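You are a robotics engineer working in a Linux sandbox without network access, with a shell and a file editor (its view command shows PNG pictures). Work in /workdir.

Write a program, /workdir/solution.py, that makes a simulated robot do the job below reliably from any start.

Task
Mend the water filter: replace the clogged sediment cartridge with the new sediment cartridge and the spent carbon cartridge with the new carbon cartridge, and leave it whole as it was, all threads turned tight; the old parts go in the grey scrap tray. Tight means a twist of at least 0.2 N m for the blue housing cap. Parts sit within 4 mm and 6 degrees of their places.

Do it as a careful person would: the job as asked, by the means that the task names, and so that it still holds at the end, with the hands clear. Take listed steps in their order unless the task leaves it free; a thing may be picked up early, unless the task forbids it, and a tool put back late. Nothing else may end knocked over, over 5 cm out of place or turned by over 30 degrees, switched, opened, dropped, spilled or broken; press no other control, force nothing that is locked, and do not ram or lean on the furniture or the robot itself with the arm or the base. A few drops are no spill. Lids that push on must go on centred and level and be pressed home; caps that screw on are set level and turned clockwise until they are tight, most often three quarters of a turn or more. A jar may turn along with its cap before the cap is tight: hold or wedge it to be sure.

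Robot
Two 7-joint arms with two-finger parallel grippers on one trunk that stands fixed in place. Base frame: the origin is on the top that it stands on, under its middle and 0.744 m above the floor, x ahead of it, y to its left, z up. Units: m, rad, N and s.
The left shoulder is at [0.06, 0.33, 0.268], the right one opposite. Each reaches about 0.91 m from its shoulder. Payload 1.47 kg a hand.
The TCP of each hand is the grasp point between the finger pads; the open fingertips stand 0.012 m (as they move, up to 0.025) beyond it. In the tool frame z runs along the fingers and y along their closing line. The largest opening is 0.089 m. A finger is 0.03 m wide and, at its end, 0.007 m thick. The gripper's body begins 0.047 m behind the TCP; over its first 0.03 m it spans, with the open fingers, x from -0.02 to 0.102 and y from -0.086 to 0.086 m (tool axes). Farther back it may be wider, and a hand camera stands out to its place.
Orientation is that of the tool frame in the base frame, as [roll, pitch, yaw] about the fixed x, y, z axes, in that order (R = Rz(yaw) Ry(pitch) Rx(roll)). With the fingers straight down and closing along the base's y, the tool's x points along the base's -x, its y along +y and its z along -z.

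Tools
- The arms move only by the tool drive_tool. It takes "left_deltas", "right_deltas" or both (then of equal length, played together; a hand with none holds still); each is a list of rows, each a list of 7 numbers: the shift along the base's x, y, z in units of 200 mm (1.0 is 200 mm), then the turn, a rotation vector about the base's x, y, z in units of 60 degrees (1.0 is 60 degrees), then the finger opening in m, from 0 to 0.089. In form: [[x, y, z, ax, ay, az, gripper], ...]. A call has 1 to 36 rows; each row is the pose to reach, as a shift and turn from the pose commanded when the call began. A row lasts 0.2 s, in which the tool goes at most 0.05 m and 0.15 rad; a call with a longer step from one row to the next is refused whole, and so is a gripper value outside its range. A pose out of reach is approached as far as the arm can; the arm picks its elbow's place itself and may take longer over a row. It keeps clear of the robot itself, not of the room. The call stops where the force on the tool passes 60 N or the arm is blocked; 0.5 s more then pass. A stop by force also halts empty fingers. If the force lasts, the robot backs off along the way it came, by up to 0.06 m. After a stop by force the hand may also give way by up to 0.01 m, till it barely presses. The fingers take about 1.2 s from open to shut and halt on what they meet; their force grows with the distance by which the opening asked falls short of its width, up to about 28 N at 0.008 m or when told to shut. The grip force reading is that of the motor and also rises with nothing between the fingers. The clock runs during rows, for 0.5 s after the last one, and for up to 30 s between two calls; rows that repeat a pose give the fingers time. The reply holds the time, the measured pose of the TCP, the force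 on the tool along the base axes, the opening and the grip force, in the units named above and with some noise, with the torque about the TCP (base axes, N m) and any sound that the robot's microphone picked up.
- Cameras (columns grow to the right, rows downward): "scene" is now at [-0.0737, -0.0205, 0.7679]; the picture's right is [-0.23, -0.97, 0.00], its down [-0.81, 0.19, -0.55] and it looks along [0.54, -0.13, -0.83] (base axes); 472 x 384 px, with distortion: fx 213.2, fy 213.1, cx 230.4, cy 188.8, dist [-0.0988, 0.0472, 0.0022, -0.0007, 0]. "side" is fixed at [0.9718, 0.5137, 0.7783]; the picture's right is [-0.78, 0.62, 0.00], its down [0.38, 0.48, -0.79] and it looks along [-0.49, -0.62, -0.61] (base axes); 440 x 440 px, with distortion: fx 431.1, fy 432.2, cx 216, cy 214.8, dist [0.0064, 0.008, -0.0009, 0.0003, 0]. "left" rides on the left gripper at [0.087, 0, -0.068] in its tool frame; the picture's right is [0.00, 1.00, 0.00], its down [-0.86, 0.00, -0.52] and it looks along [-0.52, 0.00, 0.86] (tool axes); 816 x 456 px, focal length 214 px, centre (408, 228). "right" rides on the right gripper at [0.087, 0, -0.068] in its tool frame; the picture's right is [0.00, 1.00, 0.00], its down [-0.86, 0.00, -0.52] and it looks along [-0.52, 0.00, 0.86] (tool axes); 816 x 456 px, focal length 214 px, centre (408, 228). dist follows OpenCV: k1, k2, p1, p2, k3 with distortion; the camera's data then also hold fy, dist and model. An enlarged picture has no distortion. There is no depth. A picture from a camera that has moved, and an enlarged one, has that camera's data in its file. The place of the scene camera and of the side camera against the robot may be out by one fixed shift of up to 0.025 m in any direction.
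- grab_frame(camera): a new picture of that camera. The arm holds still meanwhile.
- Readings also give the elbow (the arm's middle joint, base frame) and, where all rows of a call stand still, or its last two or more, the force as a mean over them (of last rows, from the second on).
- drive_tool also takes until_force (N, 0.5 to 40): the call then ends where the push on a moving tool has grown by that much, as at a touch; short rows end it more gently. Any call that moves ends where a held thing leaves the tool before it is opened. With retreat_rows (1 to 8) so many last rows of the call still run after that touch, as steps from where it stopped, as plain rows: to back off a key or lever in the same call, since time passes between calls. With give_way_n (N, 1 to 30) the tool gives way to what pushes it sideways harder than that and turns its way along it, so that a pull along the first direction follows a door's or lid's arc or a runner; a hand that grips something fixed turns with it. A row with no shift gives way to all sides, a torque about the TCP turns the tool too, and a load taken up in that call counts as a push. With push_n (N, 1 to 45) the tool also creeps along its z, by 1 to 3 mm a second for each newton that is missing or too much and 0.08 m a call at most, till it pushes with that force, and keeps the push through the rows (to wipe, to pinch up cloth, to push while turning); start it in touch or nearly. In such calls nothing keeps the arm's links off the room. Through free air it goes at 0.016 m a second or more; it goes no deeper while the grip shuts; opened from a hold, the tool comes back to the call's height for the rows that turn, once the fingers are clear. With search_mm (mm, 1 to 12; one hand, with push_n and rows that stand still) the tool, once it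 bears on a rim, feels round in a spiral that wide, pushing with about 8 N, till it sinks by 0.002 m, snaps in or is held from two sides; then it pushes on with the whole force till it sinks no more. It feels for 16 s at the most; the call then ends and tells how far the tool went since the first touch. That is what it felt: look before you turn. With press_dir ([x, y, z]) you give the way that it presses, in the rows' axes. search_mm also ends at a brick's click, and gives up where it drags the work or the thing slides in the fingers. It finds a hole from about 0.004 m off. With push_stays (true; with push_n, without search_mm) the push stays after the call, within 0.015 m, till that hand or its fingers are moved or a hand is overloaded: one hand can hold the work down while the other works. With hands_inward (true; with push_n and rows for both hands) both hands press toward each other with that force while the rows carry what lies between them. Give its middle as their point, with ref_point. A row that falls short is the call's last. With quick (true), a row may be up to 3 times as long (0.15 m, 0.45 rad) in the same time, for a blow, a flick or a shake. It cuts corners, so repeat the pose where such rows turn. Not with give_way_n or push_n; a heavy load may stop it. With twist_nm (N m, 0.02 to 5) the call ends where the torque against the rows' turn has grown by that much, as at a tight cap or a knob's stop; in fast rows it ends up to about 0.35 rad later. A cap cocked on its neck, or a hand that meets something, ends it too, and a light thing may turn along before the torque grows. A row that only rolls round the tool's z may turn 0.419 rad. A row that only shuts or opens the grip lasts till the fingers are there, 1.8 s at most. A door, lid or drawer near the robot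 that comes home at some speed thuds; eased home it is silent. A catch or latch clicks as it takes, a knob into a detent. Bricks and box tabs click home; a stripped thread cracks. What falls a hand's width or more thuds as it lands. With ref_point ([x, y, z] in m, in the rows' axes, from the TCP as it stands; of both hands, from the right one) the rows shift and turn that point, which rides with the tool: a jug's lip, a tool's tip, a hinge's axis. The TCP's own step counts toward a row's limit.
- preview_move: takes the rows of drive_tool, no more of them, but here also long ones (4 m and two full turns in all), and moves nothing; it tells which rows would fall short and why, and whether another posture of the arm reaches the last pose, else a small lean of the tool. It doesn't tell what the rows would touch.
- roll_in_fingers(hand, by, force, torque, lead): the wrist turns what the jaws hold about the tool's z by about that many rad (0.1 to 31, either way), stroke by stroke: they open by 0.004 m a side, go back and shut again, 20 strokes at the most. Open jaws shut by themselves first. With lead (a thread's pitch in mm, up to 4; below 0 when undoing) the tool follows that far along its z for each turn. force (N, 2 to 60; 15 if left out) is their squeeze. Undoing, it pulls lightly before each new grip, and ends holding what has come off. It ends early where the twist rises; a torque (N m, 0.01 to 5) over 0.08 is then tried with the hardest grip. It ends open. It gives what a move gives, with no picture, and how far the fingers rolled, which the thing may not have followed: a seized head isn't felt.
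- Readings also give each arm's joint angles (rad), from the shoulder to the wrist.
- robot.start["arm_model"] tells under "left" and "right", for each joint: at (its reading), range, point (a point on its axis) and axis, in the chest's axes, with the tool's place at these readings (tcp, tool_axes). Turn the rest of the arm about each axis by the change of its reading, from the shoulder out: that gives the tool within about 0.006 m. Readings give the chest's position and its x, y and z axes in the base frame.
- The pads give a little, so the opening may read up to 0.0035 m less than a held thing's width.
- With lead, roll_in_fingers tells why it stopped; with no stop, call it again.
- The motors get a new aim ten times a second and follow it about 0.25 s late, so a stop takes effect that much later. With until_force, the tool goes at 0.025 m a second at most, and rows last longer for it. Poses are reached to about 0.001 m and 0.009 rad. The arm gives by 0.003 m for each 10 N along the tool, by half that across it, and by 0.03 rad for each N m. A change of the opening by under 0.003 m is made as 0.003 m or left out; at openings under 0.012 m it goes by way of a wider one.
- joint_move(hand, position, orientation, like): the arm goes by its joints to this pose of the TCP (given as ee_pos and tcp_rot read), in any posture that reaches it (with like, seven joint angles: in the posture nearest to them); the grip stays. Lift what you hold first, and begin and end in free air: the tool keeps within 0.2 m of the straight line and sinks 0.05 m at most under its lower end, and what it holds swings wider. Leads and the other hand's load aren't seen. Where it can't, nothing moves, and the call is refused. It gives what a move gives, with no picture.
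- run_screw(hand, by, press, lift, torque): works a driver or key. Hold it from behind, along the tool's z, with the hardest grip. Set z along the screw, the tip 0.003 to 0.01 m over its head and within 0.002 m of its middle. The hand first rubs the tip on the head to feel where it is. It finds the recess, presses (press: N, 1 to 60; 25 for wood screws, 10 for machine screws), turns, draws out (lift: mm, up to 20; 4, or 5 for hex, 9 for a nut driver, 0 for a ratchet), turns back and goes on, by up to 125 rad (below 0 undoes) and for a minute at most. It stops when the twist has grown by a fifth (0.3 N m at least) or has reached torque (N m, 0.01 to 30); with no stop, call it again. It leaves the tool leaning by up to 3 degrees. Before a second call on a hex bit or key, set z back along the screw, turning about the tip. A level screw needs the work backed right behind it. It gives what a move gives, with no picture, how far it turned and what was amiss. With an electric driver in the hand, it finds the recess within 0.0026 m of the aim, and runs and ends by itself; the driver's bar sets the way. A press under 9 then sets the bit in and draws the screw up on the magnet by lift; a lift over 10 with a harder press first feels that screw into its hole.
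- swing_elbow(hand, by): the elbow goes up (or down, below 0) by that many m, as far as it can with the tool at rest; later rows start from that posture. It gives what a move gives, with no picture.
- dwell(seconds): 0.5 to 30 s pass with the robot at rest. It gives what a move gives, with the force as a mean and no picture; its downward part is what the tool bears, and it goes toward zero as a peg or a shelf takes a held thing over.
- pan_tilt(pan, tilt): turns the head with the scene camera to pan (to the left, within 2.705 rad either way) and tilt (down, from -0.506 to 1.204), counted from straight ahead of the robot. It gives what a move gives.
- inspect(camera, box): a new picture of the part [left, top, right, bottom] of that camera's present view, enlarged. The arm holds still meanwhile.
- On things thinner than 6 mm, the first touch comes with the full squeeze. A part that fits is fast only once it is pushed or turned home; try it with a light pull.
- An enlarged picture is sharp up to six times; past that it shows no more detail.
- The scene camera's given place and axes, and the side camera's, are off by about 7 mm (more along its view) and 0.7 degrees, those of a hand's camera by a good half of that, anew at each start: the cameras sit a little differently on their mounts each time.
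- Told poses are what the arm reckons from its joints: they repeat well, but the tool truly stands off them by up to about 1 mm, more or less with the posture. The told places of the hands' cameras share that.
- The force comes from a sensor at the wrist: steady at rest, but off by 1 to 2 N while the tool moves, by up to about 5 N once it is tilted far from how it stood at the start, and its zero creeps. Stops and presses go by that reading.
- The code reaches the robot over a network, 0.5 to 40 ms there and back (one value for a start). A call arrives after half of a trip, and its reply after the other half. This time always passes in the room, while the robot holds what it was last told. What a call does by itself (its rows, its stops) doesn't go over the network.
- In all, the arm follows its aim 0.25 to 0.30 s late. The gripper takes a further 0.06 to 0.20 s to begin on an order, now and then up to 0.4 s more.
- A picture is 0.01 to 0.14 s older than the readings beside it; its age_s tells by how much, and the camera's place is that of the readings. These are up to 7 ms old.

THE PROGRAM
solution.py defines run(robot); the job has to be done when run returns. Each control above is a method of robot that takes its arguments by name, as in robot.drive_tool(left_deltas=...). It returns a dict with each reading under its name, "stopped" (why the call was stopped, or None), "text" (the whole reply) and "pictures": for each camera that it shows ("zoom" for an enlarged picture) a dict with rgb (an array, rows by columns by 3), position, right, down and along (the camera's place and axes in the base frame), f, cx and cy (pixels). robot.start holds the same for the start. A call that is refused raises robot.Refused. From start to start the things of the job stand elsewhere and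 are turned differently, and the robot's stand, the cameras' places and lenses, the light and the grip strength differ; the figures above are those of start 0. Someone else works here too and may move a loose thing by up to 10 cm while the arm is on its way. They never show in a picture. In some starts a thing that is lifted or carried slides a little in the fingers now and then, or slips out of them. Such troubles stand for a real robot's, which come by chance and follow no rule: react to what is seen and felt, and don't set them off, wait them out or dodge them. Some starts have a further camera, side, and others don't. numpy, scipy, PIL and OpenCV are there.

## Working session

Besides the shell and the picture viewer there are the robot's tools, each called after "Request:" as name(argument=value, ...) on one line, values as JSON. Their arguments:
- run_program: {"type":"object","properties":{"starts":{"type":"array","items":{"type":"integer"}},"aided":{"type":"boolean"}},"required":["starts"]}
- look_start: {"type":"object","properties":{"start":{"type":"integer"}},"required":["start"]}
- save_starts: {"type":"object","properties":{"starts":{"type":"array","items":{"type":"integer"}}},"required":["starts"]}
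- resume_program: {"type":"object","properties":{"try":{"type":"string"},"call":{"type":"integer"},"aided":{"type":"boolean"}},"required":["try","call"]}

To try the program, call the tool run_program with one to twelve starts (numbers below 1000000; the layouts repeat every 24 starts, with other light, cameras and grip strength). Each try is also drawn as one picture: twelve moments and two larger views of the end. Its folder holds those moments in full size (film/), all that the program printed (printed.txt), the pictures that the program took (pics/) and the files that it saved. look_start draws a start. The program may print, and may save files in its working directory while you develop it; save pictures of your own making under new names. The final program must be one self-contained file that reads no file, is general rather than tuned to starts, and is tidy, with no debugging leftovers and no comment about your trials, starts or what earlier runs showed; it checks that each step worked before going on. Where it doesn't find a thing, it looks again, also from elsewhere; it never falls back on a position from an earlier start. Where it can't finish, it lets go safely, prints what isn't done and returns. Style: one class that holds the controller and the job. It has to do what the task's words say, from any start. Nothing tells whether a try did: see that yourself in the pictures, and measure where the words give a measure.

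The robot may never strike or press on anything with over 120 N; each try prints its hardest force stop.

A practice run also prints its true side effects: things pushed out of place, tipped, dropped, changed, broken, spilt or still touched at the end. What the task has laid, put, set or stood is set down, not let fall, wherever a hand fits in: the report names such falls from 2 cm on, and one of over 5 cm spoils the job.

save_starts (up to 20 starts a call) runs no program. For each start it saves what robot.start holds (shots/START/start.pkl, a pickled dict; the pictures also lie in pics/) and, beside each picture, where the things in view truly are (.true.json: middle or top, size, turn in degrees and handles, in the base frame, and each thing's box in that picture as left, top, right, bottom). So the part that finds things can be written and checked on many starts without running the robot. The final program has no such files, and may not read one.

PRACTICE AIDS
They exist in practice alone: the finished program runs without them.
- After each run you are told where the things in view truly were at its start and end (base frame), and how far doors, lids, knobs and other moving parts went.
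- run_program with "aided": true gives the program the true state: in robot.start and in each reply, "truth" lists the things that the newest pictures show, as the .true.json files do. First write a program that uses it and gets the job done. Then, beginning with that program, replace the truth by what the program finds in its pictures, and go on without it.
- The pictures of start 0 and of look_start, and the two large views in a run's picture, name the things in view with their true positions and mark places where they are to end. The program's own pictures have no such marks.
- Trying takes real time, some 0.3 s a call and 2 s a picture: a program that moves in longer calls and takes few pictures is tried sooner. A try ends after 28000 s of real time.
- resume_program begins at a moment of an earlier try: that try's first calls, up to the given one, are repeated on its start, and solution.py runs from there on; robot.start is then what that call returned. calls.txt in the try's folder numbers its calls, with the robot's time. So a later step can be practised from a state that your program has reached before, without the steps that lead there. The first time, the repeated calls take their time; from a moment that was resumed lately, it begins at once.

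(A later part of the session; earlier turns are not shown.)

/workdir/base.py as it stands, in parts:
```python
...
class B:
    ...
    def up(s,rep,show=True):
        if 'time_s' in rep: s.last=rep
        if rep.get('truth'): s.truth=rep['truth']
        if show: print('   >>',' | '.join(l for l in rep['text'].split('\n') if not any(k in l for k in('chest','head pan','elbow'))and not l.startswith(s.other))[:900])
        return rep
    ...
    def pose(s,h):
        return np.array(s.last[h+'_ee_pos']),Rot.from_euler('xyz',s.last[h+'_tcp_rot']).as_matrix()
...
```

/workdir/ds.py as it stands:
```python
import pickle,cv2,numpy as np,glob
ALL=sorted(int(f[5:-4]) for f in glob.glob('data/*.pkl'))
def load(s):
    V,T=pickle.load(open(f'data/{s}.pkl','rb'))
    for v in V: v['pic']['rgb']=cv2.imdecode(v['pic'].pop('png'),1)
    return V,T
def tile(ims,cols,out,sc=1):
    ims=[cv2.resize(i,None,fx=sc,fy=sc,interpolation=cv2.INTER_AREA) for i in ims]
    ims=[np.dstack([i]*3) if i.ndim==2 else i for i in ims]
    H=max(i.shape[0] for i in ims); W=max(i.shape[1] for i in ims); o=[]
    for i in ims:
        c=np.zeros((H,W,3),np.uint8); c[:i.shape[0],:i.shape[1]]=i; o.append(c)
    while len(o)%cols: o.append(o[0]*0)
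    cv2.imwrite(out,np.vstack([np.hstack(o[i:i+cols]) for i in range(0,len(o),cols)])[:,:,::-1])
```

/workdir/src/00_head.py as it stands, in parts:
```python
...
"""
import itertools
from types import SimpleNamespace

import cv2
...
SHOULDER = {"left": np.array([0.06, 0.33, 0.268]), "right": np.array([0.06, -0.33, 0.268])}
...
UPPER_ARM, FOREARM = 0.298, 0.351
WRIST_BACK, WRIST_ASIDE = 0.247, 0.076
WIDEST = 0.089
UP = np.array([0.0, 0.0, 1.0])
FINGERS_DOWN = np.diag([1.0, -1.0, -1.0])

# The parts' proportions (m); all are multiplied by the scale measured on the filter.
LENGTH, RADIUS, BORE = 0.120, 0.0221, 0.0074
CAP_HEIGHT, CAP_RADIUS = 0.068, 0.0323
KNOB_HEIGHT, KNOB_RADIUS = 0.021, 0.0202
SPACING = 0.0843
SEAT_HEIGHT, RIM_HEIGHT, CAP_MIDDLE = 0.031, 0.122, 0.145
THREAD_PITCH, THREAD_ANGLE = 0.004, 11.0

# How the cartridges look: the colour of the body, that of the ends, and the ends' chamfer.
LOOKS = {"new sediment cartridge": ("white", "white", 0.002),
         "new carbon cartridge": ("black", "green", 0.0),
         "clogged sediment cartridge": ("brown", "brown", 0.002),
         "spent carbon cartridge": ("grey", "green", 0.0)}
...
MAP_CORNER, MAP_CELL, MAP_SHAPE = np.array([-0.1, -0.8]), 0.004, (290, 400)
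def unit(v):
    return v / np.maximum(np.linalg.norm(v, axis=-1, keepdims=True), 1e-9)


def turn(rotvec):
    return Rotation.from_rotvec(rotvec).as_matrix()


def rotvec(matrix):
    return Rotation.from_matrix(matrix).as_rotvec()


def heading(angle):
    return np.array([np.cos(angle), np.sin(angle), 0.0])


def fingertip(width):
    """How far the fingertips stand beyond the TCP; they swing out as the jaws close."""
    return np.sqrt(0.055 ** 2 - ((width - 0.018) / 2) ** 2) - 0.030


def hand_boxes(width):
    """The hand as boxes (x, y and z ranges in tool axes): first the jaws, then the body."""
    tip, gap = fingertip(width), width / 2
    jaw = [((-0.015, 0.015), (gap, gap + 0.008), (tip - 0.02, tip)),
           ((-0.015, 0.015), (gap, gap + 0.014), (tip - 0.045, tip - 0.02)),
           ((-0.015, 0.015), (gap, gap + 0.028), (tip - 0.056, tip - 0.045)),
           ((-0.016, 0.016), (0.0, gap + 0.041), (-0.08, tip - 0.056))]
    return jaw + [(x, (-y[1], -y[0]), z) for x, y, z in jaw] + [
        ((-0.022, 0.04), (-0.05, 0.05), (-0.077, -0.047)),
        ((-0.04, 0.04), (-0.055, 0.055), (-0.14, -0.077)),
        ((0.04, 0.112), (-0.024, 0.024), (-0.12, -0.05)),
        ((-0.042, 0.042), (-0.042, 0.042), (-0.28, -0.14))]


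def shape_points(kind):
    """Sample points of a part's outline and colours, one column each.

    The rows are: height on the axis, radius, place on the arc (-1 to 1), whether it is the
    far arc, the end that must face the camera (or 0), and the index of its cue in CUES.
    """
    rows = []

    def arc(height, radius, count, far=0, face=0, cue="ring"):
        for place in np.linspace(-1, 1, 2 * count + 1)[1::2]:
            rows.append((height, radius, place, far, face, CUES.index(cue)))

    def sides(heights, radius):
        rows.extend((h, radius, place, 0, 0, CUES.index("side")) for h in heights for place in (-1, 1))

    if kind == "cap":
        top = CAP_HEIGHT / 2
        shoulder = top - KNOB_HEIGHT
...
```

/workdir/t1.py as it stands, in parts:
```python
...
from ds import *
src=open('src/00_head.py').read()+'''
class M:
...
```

View /workdir/v/a.png

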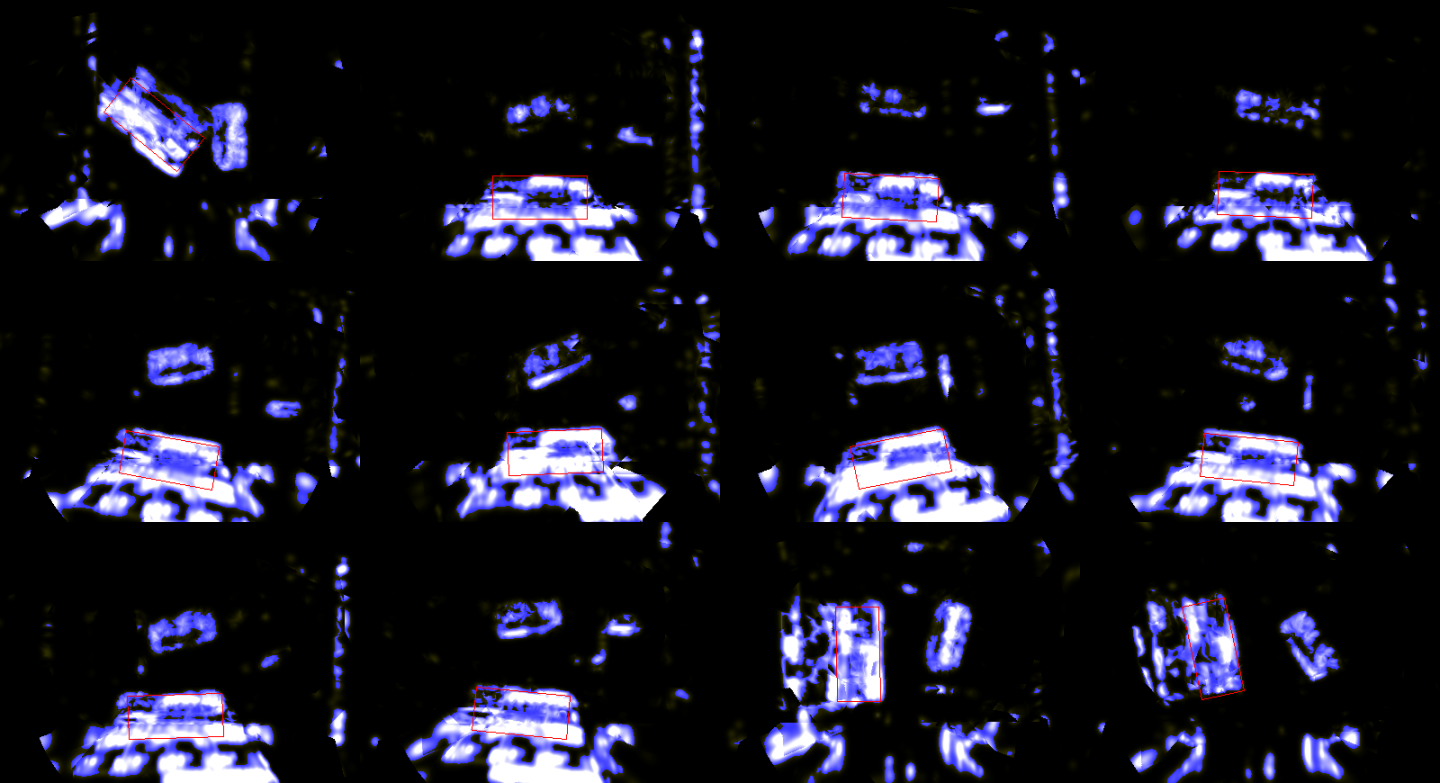

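View /workdir/v/b.png

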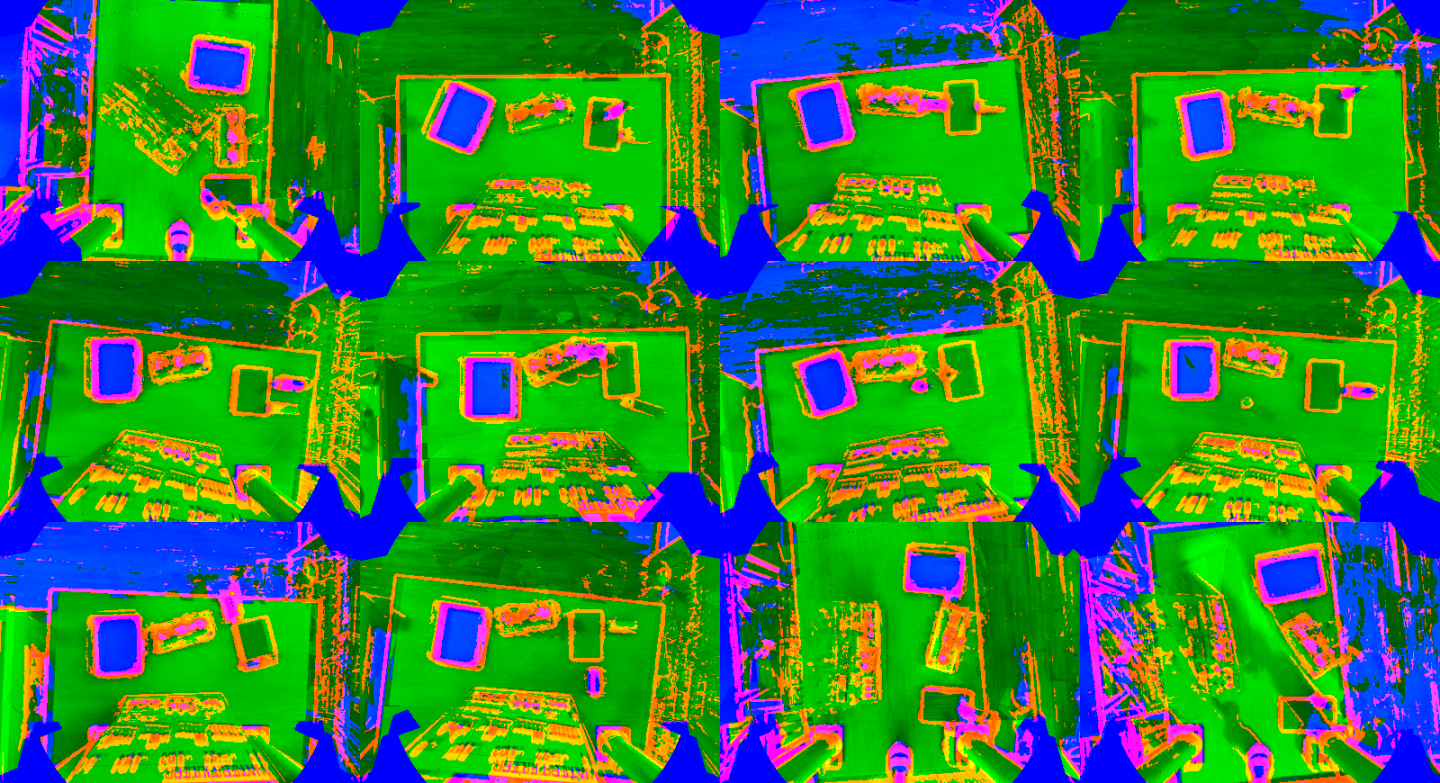

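```bash
cd /workdir && python3 - <<'E'
import pickle,glob,json,numpy as np
for s in list(range(24))+[39,63]:
    T={}
    for f in glob.glob(f'shots/{s}/pics/*.true.json'):
        d=json.load(open(f)); d=d['things'] if isinstance(d,dict) else d
        for t in d: T[t['name']]=t
    o=''
    for k in ('clogged sediment cartridge','spent carbon cartridge','filter scrap','new sediment cartridge','new carbon cartridge'):
        if k in T:
            c=np.array(T[k].get('centre',T[k].get('top'))); o+=' %s L%.2f R%.2f t%s|'%(k[:7],np.hypot(c[0]-.06,c[1]-.33),np.hypot(c[0]-.06,c[1]+.33),T[k].get('tilt','') if 'new' in k else '')
    print(s,o)
d=pickle.load(open('shots/0/start.pkl','rb')); print([k for k in d]); print([(j['range']) for j in d['arm_model']['right']['joints']] if 'joints' in d['arm_model']['right'] else d['arm_model']['right'])
E
grep -h "stop=" runs/*/printed.txt | grep -v "stop=None" | sed 's/.*stop=//' | cut -c1-200 | sort | uniq | head -5; sed -n 1,24p runs/005_start22/printed.txt | cut -c1-200
```

```text
0  clogged L0.64 R0.32 t| spent c L0.69 R0.40 t| filter  L0.87 R0.72 t| new sed L0.54 R0.15 t0| new car L0.47 R0.24 t0|
1  clogged L0.68 R0.58 t| spent c L0.61 R0.61 t| filter  L0.48 R0.83 t| new sed L0.86 R0.41 t90| new car L0.84 R0.50 t0|
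2  clogged L0.69 R0.62 t| spent c L0.65 R0.67 t| filter  L0.49 R0.82 t| new sed L0.91 R0.54 t90| new car L0.72 R0.56 t72|
3  clogged L0.71 R0.55 t| spent c L0.66 R0.60 t| filter  L0.46 R0.72 t| new sed L0.76 R0.53 t21| new car L0.93 R0.59 t0|
4  clogged L0.72 R0.59 t| spent c L0.67 R0.64 t| filter  L0.47 R0.77 t| new sed L0.90 R0.54 t0| new car L0.92 R0.62 t0|
5  clogged L0.70 R0.53 t| spent c L0.67 R0.58 t| filter  L0.55 R0.75 t| new sed L1.03 R0.58 t90| new car L0.79 R0.52 t0|
6  clogged L0.64 R0.54 t| spent c L0.63 R0.61 t| filter  L0.47 R0.76 t| new sed L0.83 R0.31 t90| new car L0.80 R0.55 t0|
7  clogged L0.70 R0.62 t| spent c L0.64 R0.64 t| filter  L0.52 R0.81 t| new sed L0.86 R0.36 t90| new car L0.94 R0.48 t90|
8  clogged L0.70 R0.53 t| spent c L0.64 R0.55 t| filter  L0.46 R0.71 t| new sed L0.82 R0.40 t0| new car L0.89 R0.51 t0|
9  clogged L0.63 R0.58 t| spent c L0.63 R0.65 t| filter  L0.52 R0.85 t| new sed L0.81 R0.53 t0| new car L0.78 R0.44 t0|
10  clogged L0.76 R0.63 t| spent c L0.69 R0.63 t| filter  L0.45 R0.70 t| new sed L0.81 R0.38 t0| new car L0.82 R0.60 t61|
11  clogged L0.68 R0.63 t| spent c L0.62 R0.67 t| filter  L0.45 R0.79 t| new sed L0.74 R0.50 t0| new car L0.61 R0.50 t0|
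12  clogged L0.69 R0.62 t| spent c L0.66 R0.67 t| filter  L0.52 R0.81 t| new sed L0.46 R0.53 t0| new car L0.89 R0.44 t90|
13  clogged L0.69 R0.55 t| spent c L0.62 R0.58 t| filter  L0.46 R0.73 t| new sed L0.81 R0.51 t0| new car L1.00 R0.56 t90|
14  clogged L0.69 R0.59 t| spent c L0.62 R0.61 t| filter  L0.46 R0.75 t| new sed L0.81 R0.38 t0| new car L0.84 R0.63 t90|
15 
16  clogged L0.69 R0.33 t| spent c L0.72 R0.42 t| filter  L0.89 R0.75 t| new sed L0.51 R0.16 t90| new car L0.60 R0.13 t0|
17  clogged L0.75 R0.42 t| spent c L0.79 R0.51 t| filter  L0.92 R0.78 t| new sed L0.56 R0.17 t0| new car L0.64 R0.15 t0|
18  clogged L0.73 R0.59 t| spent c L0.67 R0.61 t| filter  L0.50 R0.75 t| new sed L0.80 R0.37 t0| new car L0.85 R0.58 t0|
19  clogged L0.69 R0.67 t| spent c L0.64 R0.70 t| filter  L0.50 R0.85 t| new sed L0.88 R0.54 t90| new car L0.65 R0.30 t90|
20  clogged L0.69 R0.55 t| spent c L0.64 R0.58 t| filter  L0.52 R0.75 t| new sed L0.91 R0.50 t0| new car L0.75 R0.43 t0|
21  clogged L0.65 R0.57 t| spent c L0.62 R0.64 t| filter  L0.49 R0.81 t| new sed L0.73 R0.52 t0| new car L0.89 R0.47 t90|
22  clogged L0.66 R0.54 t| spent c L0.63 R0.61 t| filter  L0.50 R0.79 t| new sed L0.80 R0.53 t0| new car L0.85 R0.50 t0|
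23  clogged L0.66 R0.41 t| spent c L0.73 R0.49 t| filter  L0.92 R0.79 t| new sed L0.55 R0.11 t90| new car L0.64 R0.16 t0|
39  clogged L0.72 R0.38 t| spent c L0.72 R0.46 t| filter  L0.89 R0.78 t| new sed L0.56 R0.10 t90| new car L0.63 R0.21 t0|
63  clogged L0.72 R0.38 t| spent c L0.72 R0.46 t| filter  L0.89 R0.78 t| new sed L0.56 R0.10 t90| new car L0.63 R0.21 t0|
['stopped', 'text', 'time_s', 'left_ee_pos', 'left_tcp_rot', 'left_ft_force', 'left_wrist_torque', 'left_width', 'left_grasp_force', 'left_joint angles', 'left_elbow', 'right_ee_pos', 'right_tcp_rot', 'right_ft_force', 'right_wrist_torque', 'right_width', 'right_grasp_force', 'right_joint angles', 'right_elbow', 'chest position', 'chest axes', 'head pan, tilt', 'pictures', 'arm_model']
{'at': [-0.95522, -0.47787, 0.54507, 2.09422, 0.24225, 1.46747, 2.65517], 'range': [[-3.05433, 3.05433], [-2.02458, 2.05949], [-3.05433, 3.05433], [-0.05236, 3.15905], [-3.05433, 3.05433], [-1.65806, 3.10669], [-3.05433, 3.05433]], 'point': [[0.06, -0.33, 0.0], [0.06, -0.33, 0.0], [-0.0178, -0.22, 0.2602], [0.0274, -0.2368, 0.2809], [0.3441, -0.3833, 0.3203], [0.3441, -0.3833, 0.3203], [0.4113, -0.4189, 0.2233]], 'axis': [[0.0, 0.0, 1.0], [0.8164, 0.5775, 0.0], [-0.2656, 0.3754, 0.888], [0.4321, 0.8697, -0.2385], [0.8792, -0.4652, -0.1033], [0.4677, 0.8839, 0.0002], [-0.0001, 0.0002, -1.0]], 'slides': [False, False, False, False, False, False, False], 'tcp': [0.4113, -0.4188, 0.0735], 'tool_axes': [[-1.0, 0.0002, 0.0001], [0.0002, 1.0, 0.0002], [-0.0001, 0.0002, -1.0]]}
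it has come off its thread and is still held  three st [0.562, -0.048, 0.056] y89.0 t0 blue hou [0.572, -0.138, 0.153] y143.0 t0;blue hou [0.573, -0.054, 0.142] y-102.0 t0;blue hou [0.574, 0.031, 0.14
stopped in row 1 (right hand): the force on the tool changed by as much as was asked; the commanded pose now lies on the row's line, as far along as the tool got  []
stopped in row 1 (right hand): the force on the tool changed by as much as was asked; the commanded pose now lies on the row's line, as far along as the tool got  clogged  [0.42, -0.281, 0.067] y73.0 
stopped in row 3 (right hand): the force on the tool changed by as much as was asked; the commanded pose now lies on the row's line, as far along as the tool got  []
{r['stopped']}",t, [l for l in r['text'].split('\n') if 'sound' in l or 'hear' in l])
  t1.8 p[0.5549, -0.1009, 0.2604] r[-3.14, -0.003, -3.14] F[0.3, 0.0, 0.3] T[0.0, 0.05, 0.0] w0.0601 g0.0 stop=None  []
[6.283, -0.175] [0.979, 0.288, -0.632, 1.644, 0.176, 1.271, -2.829]
  t5.4 p[0.5544, -0.1011, 0.2607] r[-3.136, 0.0, -2.69] F[0.1, -0.2, -0.1] T[0.02, 0.02, 0.0] w0.0601 g0.1 stop=None  []
[0.524, -6.109] [1.487, 0.866, -1.585, 1.593, 0.86, 1.562, 2.58]
  t6.8 p[0.5539, -0.1015, 0.1856] r[3.14, -0.003, -2.686] F[-0.1, 0.0, 0.1] T[0.0, -0.01, 0.01] w0.0601 g0.0 stop=None  []
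  t8.6 p[0.5541, -0.102, 0.1857] r[-3.14, -0.002, -2.688] F[3.1, -1.4, -0.2] T[0.03, 0.04, 0.04] w0.0425 g27.9 stop=None  []
  t9.7 p[0.5541, -0.102, 0.1857] r[-3.14, 0.0, -2.672] F[3.0, -0.5, 0.1] T[-0.03, 0.07, -0.51] w0.0425 g26.8 stop=None  []
       [0.554, -0.101, 0.143] 73.0 0 [0.57, -0.01, 0.058] 72.0
  t10.9 p[0.554, -0.102, 0.1858] r[-3.14, 0.0, -2.625] F[3.5, -0.8, 0.0] T[0.06, 0.05, -0.52] w0.0425 g26.7 stop=None  []
       [0.554, -0.101, 0.143] 76.0 0 [0.57, -0.01, 0.058] 72.0
  t12.1 p[0.554, -0.102, 0.1858] r[-3.14, 0.0, -2.585] F[3.1, -0.7, -0.1] T[0.01, 0.04, -0.53] w0.0425 g27.5 stop=None  []
       [0.554, -0.101, 0.143] 78.0 0 [0.57, -0.01, 0.058] 72.0
  t13.3 p[0.554, -0.102, 0.1858] r[-3.14, 0.002, -2.547] F[3.2, -1.4, -0.1] T[-0.01, 0.04, -0.48] w0.0425 g27.4 stop=None  []
       [0.554, -0.101, 0.143] 81.0 0 [0.57, -0.01, 0.058] 72.0
  t14.5 p[0.554, -0.1019, 0.1858] r[-3.139, -0.001, -2.503] F[0.1, -2.5, 0.4] T[-0.01, -0.02, -0.43] w0.0425 g27.8 stop=None  []
       [0.554, -0.101, 0.143] 83.0 0 [0.57, -0.01, 0.058] 72.0
  t15.6 p[0.5539, -0.1019, 0.1859] r[-3.139, 0.0, -2.459] F[0.4, -2.6, 0.5] T[0.01, -0.03, -0.38] w0.0425 g27.4 stop=None  []
       [0.554, -0.101, 0.143] 86.0 0 [0.57, -0.01, 0.058] 72.0
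  t17.8 p[0.5535, -0.1016, 0.1863] r[-3.142, 0.0, -1.649] F[0.2, -0.6, 0.1] T[-0.03, 0.03, -0.01] w0.0425 g27.6 stop=None  []
       [0.554, -0.101, 0.144] 132.0 0 [0.57, -0.01, 0.058] 72.0
  t20.0 p[0.5528, -0.1016, 0.1869] r[3.14, 0.0, -0.843] F[-4.1, -1.2, 1.6] T[0.02, -0.04, -0.07] w0.0425 g27.7 stop=None  []
       [0.554, -0.101, 0.144] 178.0 0 [0.57, -0.01, 0.058] 72.0
  t22.2 p[0.5525, -0.102, 0.1873] r[-3.141, 0.003, -0.045] F[-3.5, -2.2, 1.8] T[0.03, 0.03, -0.06] w0.0425 g26.8 stop=None  []
       [0.554, -0.101, 0.145] -136.0 0 [0.57, -0.01, 0.058] 72.0
```

```bash
cd /workdir && cp -r src src_old && python3 - <<'E'
s=open('src/00_head.py').read()
s=s.replace('''import itertools
from types''','''import itertools
import warnings
from types''')
s=s.replace('''FINGERS_DOWN = np.diag([1.0, -1.0, -1.0])
''','''FINGERS_DOWN = np.diag([1.0, -1.0, -1.0])

# Poses of the right hand, mirrored for the left: azimuth and distance from the shoulder, height,
# lean to the side, lean inward, and roll (0 with the camera pointing outward).
REST = (-1.2, 0.3, 0.38, 0.0, 0.0, 0.0)
SURVEY = [(-0.4, 0.3, 0.38, 0.0, -0.45, 0.0), (-0.2, 0.56, 0.38, 0.0, -0.3, 0.0),
          (0.4, 0.58, 0.38, 0.0, -0.45, 0.0), (0.85, 0.33, 0.38, 0.0, 0.0, 0.0)]
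MIRROR = {"left": np.array([-1, 1, 1, -1, 1, -1]), "right": np.ones(6)}
''')
s=s.replace('''THREAD_PITCH, THREAD_ANGLE = 0.004, 11.0
''','''HOUSING_RADIUS = 0.029

# The thread's rise per radian (m), and the twist that the caps are turned to (N m).
THREAD_LEAD = 0.004 / (2 * np.pi)
TIGHT = 0.35
''')
s=s.replace('''def heading(angle):
    return np.array([np.cos(angle), np.sin(angle), 0.0])
''','''def heading(angle):
    return np.stack([np.cos(angle), np.sin(angle), 0 * angle], axis=-1)


def frame_about(axis):
    """Axes whose z is the given one and whose x is level."""
    x = unit(np.cross(UP, axis) + [1e-6, 0, 0])
    return np.column_stack([x, np.cross(axis, x), axis])


def to_polar(hand, pose):
    """A tool pose in the coordinates of REST; moves that are straight in these keep the elbow up."""
    position, tool = pose
    x, y, _ = position - SHOULDER[hand]
    local = turn(-np.arctan2(y, x) * UP) @ tool
    lean = unit(np.cross(-UP, local[:, 2])) * np.arccos(np.clip(-local[2, 2], -1, 1))
    camera = turn(-lean) @ local[:, 0]
    return np.array([np.arctan2(y, x), np.hypot(x, y), position[2], *lean[:2], np.arctan2(camera[1], camera[0])])


def from_polar(hand, polar):
    """The tool position and axes for one or many rows of polar coordinates."""
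    azimuth, distance, height, side, inward, roll = (polar[..., i:i + 1] for i in range(6))
    position = SHOULDER[hand] * [1, 1, 0] + distance * heading(azimuth[..., 0]) + height * UP
    lean = np.concatenate([side, inward, 0 * side], axis=-1)
    return position, turn(azimuth * UP) @ turn(lean) @ turn(roll * UP) @ FINGERS_DOWN


def solid(centre, frame, half_sizes, radius=0.0, wall=0.0):
    """A box whose upright edges are rounded out by radius; with a wall it is open at both ends."""
    return SimpleNamespace(centre=centre, frame=frame, half=np.array(half_sizes), radius=radius, wall=wall)


def distance_to(body, points):
    """The signed distance of points from a solid."""
    local = (points - body.centre).reshape(-1, 3) @ body.frame
    x, y, z = (np.abs(local) - body.half).T
    aside = np.hypot(np.maximum(x, 0), np.maximum(y, 0)) + np.minimum(np.maximum(x, y), 0) - body.radius
    if body.wall:
        aside = np.maximum(aside, -aside - body.wall)
    outside = np.hypot(np.maximum(aside, 0), np.maximum(z, 0))
    return (outside + np.minimum(np.maximum(aside, z), 0)).reshape(points.shape[:-1])


def lattice(*ranges):
    return np.stack(np.meshgrid(*ranges, indexing="ij"), axis=-1)
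''')
s=s.replace('''def shape_points(kind):''','''def hand_points(width):
    """Points on the surface of the fingers, and points on that of the rest of the hand."""
    shells = []
    for box in hand_boxes(width):
        grid = lattice(*[np.linspace(low, high, 2 + int((high - low) / 0.0199)) for low, high in box])
        shell = np.ones(grid.shape[:3], bool)
        shell[1:-1, 1:-1, 1:-1] = False
        shells.append(grid[shell])
    return np.concatenate(shells[0:3] + shells[4:7]), np.concatenate(shells[3:4] + shells[7:])[::2]


def shape_points(kind):''')
open('src/00_head.py','w').write(s)
E
cat > src/10_motion.py <<'E'
class FilterRepair:
    """The controller of both arms, and the job. A RuntimeError means that a step went wrong."""

    def __init__(self, robot):
        self.robot = robot
        self.reading = robot.start
        self.random = np.random.default_rng(0)
        self.opening = {hand: WIDEST for hand in SHOULDER}
        self.mount = {hand: np.zeros(6) for hand in SHOULDER}
        self.shapes = {kind: shape_points(kind) for kind in ["cap", *LOOKS]}
        self.hand = "left"
        self.held = None
        self.scale, self.table = 1.03, 0.0
        self.filter = self.tray = self.leaflet = self.plain = None

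        def part(name, kind, slot):
            return SimpleNamespace(name=name, kind=kind, slot=slot, centre=None, axis=UP)

        self.caps = [part(f"{stage} housing's cap", "cap", slot)
                     for slot, stage in enumerate(("sediment", "carbon", "resin"))]
        self.new = [part(kind, kind, None) for kind in list(LOOKS)[:2]]
        self.old = [part(kind, kind, slot) for slot, kind in enumerate(list(LOOKS)[2:])]
        self.parts = self.caps + self.new + self.old

    # ------------------------------------------------------------------ moving the working hand

    def measured(self, hand=None):
        hand = hand or self.hand
        return (np.array(self.reading[hand + "_ee_pos"]),
                Rotation.from_euler("xyz", self.reading[hand + "_tcp_rot"]).as_matrix())

    def sensed(self, name):
        return np.array(self.reading[f"{self.hand}_{name}"])

    def rows_to(self, poses):
        position, tool = self.measured()
        return [[*map(float, (p - position) / 0.2), *map(float, rotvec(r @ tool.T) * 3 / np.pi),
                 float(self.opening[self.hand])] for p, r in poses]

    def drive(self, poses, **options):
        """One call of drive_tool through the poses. Tells whether it was stopped."""
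        self.reading = self.robot.drive_tool(**{self.hand + "_deltas": self.rows_to(poses)}, **options)
        stopped = self.reading["stopped"] is not None
        if self.held and self.sensed("width") < self.held.width - 0.012:
            raise RuntimeError(f"the {self.held.part.name} slipped out of the fingers")
        return stopped

    def follow(self, poses):
        for first in range(0, len(poses), 20):
            if self.drive(poses[first:first + 20]):
                raise RuntimeError(f"the arm was stopped: {self.reading['stopped']}")
            if np.linalg.norm(self.measured()[0] - poses[first:first + 20][-1][0]) > 0.008:
                raise RuntimeError("the arm fell short of its aim")

    def move(self, position, tool=None, step=0.03, **options):
        """Goes straight to a pose, by step metres a row. Tells whether it was stopped."""
        start, axes = self.measured()
        swing = np.zeros(3) if tool is None else rotvec(tool @ axes.T)
        count = 1 + int(max(np.linalg.norm(position - start) / step, np.linalg.norm(swing) / 0.12))
        shares = np.linspace(0, 1, min(count, 36) + 1)[1:]
        return self.drive([(start + s * (position - start), turn(s * swing) @ axes) for s in shares], **options)

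    def shift(self, offset, **options):
        return self.move(self.measured()[0] + offset, **options)

    def pause(self, **options):
        return self.drive([self.measured()] * 3, **options)

    def grip(self, opening):
        self.opening[self.hand] = min(opening, WIDEST)
        self.pause()

    def spin(self, angle, step, centre=None, rise=0.0, **options):
        """Rolls the upright tool anticlockwise by step radians a row, drawing it over the centre."""
        start, tool = self.measured()
        offset = rise * UP if centre is None else np.append((centre - start)[:2], rise)
        shares = np.linspace(0, 1, 2 + int(abs(angle) / step))[1:]
        rows = [[*map(float, s * offset / 0.2), 0.0, 0.0, float(s * angle * 3 / np.pi), float(self.opening[self.hand])]
                for s in shares]
        self.reading = self.robot.drive_tool(**{self.hand + "_deltas": rows}, **options)
        return self.reading["stopped"] is not None

    @staticmethod
    def polar_path(hand, corners, step=0.04, angle=0.125):
        """Poses along straight lines in polar coordinates, no more than step and angle apart."""
        rows = [corners[-1][None]]
        for end, start in zip(corners[::-1], corners[-2::-1]):
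            positions, tools = from_polar(hand, np.linspace(start, end, 11))
            shifts = np.linalg.norm(np.diff(positions, axis=0), axis=1)
            swings = np.linalg.norm(rotvec(tools[1:] @ tools[:-1].transpose(0, 2, 1)), axis=1)
            count = int(np.ceil(10 * max(shifts.max() / step, swings.max() / angle) - 0.01))
            rows.insert(0, np.linspace(start, end, count, endpoint=False))
        rows = np.concatenate(rows)
        return from_polar(hand, rows[min(1, len(rows) - 1):])

    def route(self, hand, start, goal, hold=None):
        """The corners, in polar coordinates, of a short way between two poses that keeps clear."""
        start, goal = to_polar(hand, start), to_polar(hand, goal)
        ways = []
        for height, limit in itertools.product(np.arange(0.1, 0.51, 0.05), (1.0, 0.62, 0.54, 0.44)):
            corners = [start, start.copy(), goal.copy(), goal]
            for corner in corners[1:3]:
                corner[1:3] = min(corner[1], limit), max(corner[2], height)
            positions, tools = self.polar_path(hand, corners, 0.025, 0.25)
            gaps = np.min(self.gaps(hand, positions, tools, hold.width if hold else WIDEST, hold), axis=0)
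            stretch = np.linalg.norm(self.wrists(hand, positions, tools) - SHOULDER[hand], axis=1)
            cost = np.sum(1 + (np.maximum(0.045 - gaps, 0) / 0.008) ** 2 + (np.maximum(stretch - 0.63, 0) / 0.003) ** 2)
            ways.append((gaps.min() < -0.002, cost, corners))
            if gaps.min() > 0.045 and stretch.max() < 0.63:
                break
        blocked, _, corners = min(ways, key=lambda way: way[:2])
        return None if blocked else corners

    def travel(self, goal):
        corners = self.route(self.hand, self.measured(), goal, self.held)
        if corners is None:
            raise RuntimeError("there is no free way for the arm")
        self.follow(list(zip(*self.polar_path(self.hand, corners))))

    def sweep(self, polar):
        """Goes to REST or to a pose of SURVEY, keeping above everything on the table."""
        goal = np.array(polar) * MIRROR[self.hand]
        if self.tray:
            return self.travel(from_polar(self.hand, goal))
        start = to_polar(self.hand, self.measured())
        raised = np.array([start[0], min(start[1], 0.58), max(start[2], goal[2]), *start[3:]])
        return self.follow(list(zip(*self.polar_path(self.hand, [start, raised, goal]))))

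    def use(self, hand):
        """Makes this the working hand; the other one waits at its side."""
        if hand != self.hand:
            self.sweep(REST)
            self.hand = hand

    def in_reach(self, hand, corners):
        """Asks the robot whether the hand can follow the polar corners from where it is."""
        for spacing in (0.08, 0.12, 0.2, 0.4):
            poses = list(zip(*self.polar_path(hand, corners, spacing, 4 * spacing)))
            if len(poses) <= 36:
                break
        working, self.hand = self.hand, hand
        try:
            return "every row is in reach" in self.robot.preview_move(**{hand + "_deltas": self.rows_to(poses)})
        except self.robot.Refused:
            return False
        finally:
            self.hand = working

E
cat > src/20_model.py <<'E'
    # ------------------------------------------------------------------ what stands on the table

    def on_filter(self, slot, height, aside=0.0):
        """A point over the given housing (0 sediment, 1 carbon, 2 resin), in the parts' proportions."""
        x, y, yaw = self.filter
        return [x, y, self.table] + turn(yaw * UP) @ [(slot - 1) * SPACING, aside, height] * self.scale

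    def seat(self, part, slot):
        """Where the middle of a cap or a cartridge is when it is in its place."""
        return self.on_filter(slot, CAP_MIDDLE if part.kind == "cap" else SEAT_HEIGHT + LENGTH / 2)

    def set_filter(self, pose):
        self.filter = np.array(pose)
        for part in self.parts:
            if part.slot is not None:
                part.centre, part.axis = self.seat(part, part.slot), UP

    def size(self, part):
        """Half the part's length, and its radius."""
        return np.array([CAP_HEIGHT / 2, CAP_RADIUS] if part.kind == "cap" else [LENGTH / 2, RADIUS]) * self.scale

    def underside(self, part, axis):
        """How far the part's lowest point is below its middle."""
        half, radius = self.size(part)
        return half * np.abs(axis[..., 2]) + radius * np.hypot(axis[..., 0], axis[..., 1])

    def solids(self, without=None):
        """Everything known on the table but the given part."""
        s, frame, level = self.scale, turn(self.filter[2] * UP), np.eye(3)
        mast = self.robot.start["pictures"]["scene"]["position"] * np.array([0.3, 0.3, 0.0])
        bodies = [solid(mast, level, (0, 0, 0.8), 0.06),
                  solid(self.on_filter(1.06, 0.015, 0.012), frame, (0.136 * s, 0.058 * s, 0.016 * s)),
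                  solid(self.on_filter(2.4, 0.06, 0.07), frame, (0, 0.025 * s, 0.06 * s), 0.012),
                  solid(self.on_filter(-0.36, 0.035, 0.05), frame, (0, 0, 0.015 * s), 0.009)]
        for slot in range(3):
            bodies.append(solid(self.on_filter(slot, RIM_HEIGHT / 2), frame, (0, 0, RIM_HEIGHT * s / 2),
                                HOUSING_RADIUS * s, 0.003))
        for shoulder in SHOULDER.values():
            foot = shoulder * [1, 1, 0]
            bodies += [solid(foot, level, (0.08, 0.08, 0.004)), solid(foot, level, (0, 0, 0.02), 0.063),
                       solid(foot, level, (0, 0, 0.3), 0.052)]
        for part in self.parts:
            if part is not without and part.centre is not None:
                (half, radius), frame = self.size(part), frame_about(part.axis)
                knob = KNOB_HEIGHT * s / 2 if part.kind == "cap" else 0.0
                bodies.append(solid(part.centre - knob * part.axis, frame, (0, 0, half - knob), radius))
                if knob:
                    bodies.append(solid(part.centre, frame, (0, 0, half), KNOB_RADIUS * s))
        return bodies + [body for body in (self.tray, self.leaflet) if body]

    def clearance(self, points, without=None):
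        """The points' distances from the things on the table, up to 0.1 m."""
        flat = points.reshape(-1, 3)
        low, high = flat.min(axis=0), flat.max(axis=0)
        nearest = np.full(len(flat), 0.1)
        for body in self.solids(without):
            extent = np.abs(body.frame) @ (body.half + [body.radius, body.radius, 0]) + 0.1
            if np.all(low < body.centre + extent) and np.all(high > body.centre - extent):
                near = np.flatnonzero(flat[:, 2] < body.centre[2] + extent[2])
                for i in (1, 0):
                    near = near[np.abs(flat[near, i] - body.centre[i]) < extent[i]]
                nearest[near] = np.minimum(nearest[near], distance_to(body, flat[near]))
        return nearest.reshape(points.shape[:-1])

    def part_points(self, part, centre, axis):
        half, radius = self.size(part)
        ring = radius * heading(np.arange(10) * np.pi / 5)
        points = ring + np.linspace(-half, half, 5)[:, None, None] * UP
        return centre + points.reshape(-1, 3) @ frame_about(axis).T

    @staticmethod
    def wrists(hand, positions, tools):
        """About where the forearm ends at each tool pose."""
        along = tools[:, :, 2]
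        back = positions - WRIST_BACK * along
        outward = unit((back - SHOULDER[hand]) * [1, 1, 0])
        return back - WRIST_ASIDE * unit(outward - np.sum(outward * along, axis=1, keepdims=True) * along)

    def gaps(self, hand, positions, tools, width, hold=None, without=None):
        """At each tool pose, the room left for the fingers, for the hand and forearm, and for the load."""
        wrist = self.wrists(hand, positions, tools)
        span = wrist - SHOULDER[hand]
        stretch = np.clip(np.linalg.norm(span, axis=1, keepdims=True), 0.1, UPPER_ARM + FOREARM)
        back = (stretch ** 2 + FOREARM ** 2 - UPPER_ARM ** 2) / (2 * stretch)
        span = unit(span)
        to_elbow = np.sqrt(np.abs(FOREARM ** 2 - back ** 2)) * unit(UP - span[:, 2:] * span) - back * span
        forearm = wrist[:, None] + np.linspace(0, 0.6, 4)[:, None] * to_elbow[:, None]

        def room(points):
            points = positions[:, None] + points @ tools.transpose(0, 2, 1)
            return np.minimum(self.clearance(points, without), points[..., 2] - self.table).min(axis=1)

        without = hold.part if hold else without
        fingers, body = map(room, hand_points(width))
        rooms = [fingers, np.minimum(body, self.clearance(forearm, without).min(axis=1) - 0.05)]
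        return rooms + [room(self.part_points(hold.part, hold.centre, hold.axis))] if hold else rooms

    def strain(self, hand, positions, tools):
        """How awkward each tool pose is for the arm: 0 if easy, infinite if out of reach."""
        span = self.wrists(hand, positions, tools) - SHOULDER[hand]
        stretch = np.linalg.norm(span, axis=1)
        polar = np.array([to_polar(hand, pose) for pose in zip(positions, tools)])
        lean, roll = np.hypot(polar[:, 3], polar[:, 4]), np.abs(polar[:, 5])
        cost = ((np.maximum(stretch - 0.59, 0) / 0.04) ** 2 + (np.maximum(roll - 2.0, 0) / 0.6) ** 2
                + 0.02 * roll ** 2 + 0.5 * lean ** 2 + 0.3 * polar[:, 3] ** 2)
        return np.where((stretch < UPPER_ARM + FOREARM - 0.003) & (roll < 2.9) & (lean < 1.3), cost, np.inf)

    def crowding(self, hand, positions, tools, width, without):
        """How near the hand comes to things at each tool pose: 0 if clear, infinite if it touches."""
        fingers, body = self.gaps(hand, positions, tools, width, without=without)
        cost = 2 * np.maximum(1 - fingers / 0.008, 0) ** 2 + 4 * np.maximum(1 - body / 0.035, 0) ** 2
        return np.where((fingers > 0.0005) & (body > 0.004), cost, np.inf)

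    def free_spots(self, part, hands, toward, count=8):
        """Roomy places on the bare table that the hands reach, the nearer to a point the better."""
        corners = [self.tray.centre + self.tray.frame @ (self.tray.half * [x, y, 0]) for x in (-1, 1) for y in (-1, 1)]
        known = corners + [self.on_filter(-0.5, 0), self.on_filter(2.5, 0), *SHOULDER.values()]
        known += [other.centre for other in self.parts if other.centre is not None]
        within = np.zeros(MAP_SHAPE, np.uint8)
        cells = ((np.array(known)[:, :2] - MAP_CORNER) / MAP_CELL)[:, ::-1].astype(np.int32)
        cv2.fillConvexPoly(within, cv2.convexHull(cells), 1)
        inset = cv2.distanceTransform(within, cv2.DIST_L2, 3) * MAP_CELL
        points, plain, inset = (a[::3, ::3][inset[::3, ::3] > 0.01] for a in (self.map_points(0), self.plain, inset))
        room = self.clearance(points + 0.025 * UP, part)
        cost = (np.linalg.norm((points - toward)[:, :2], axis=1) + 5 * np.maximum(0.09 - room, 0)
                + 10 * np.maximum(0.045 - plain, 0) + 3 * np.maximum(0.07 - inset, 0))
        for hand in hands:
            away = np.linalg.norm((points - SHOULDER[hand])[:, :2], axis=1)
            cost += 6 * np.maximum(np.abs(away - 0.46) - 0.15, 0)
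        cost[room < self.size(part)[1] + 0.015] = np.inf
        spots = []
        while len(spots) < count and np.isfinite(cost.min()):
            best = np.argmin(cost)
            spots.append((points[best], 3 * cost[best]))
            cost[np.linalg.norm(points - points[best], axis=1) < 0.06] = np.inf
        return spots

E
python3 - <<'E'
import sys; sys.path.insert(0,'/workdir')
import os; os.chdir('/workdir')
from ds import *
V,T=load(7)
ims=[v['pic']['rgb'] for v in V if v['tag']=='caps']
tile(ims[:8],2,'v/a.png',1)
E
```

```text
(no output)
```

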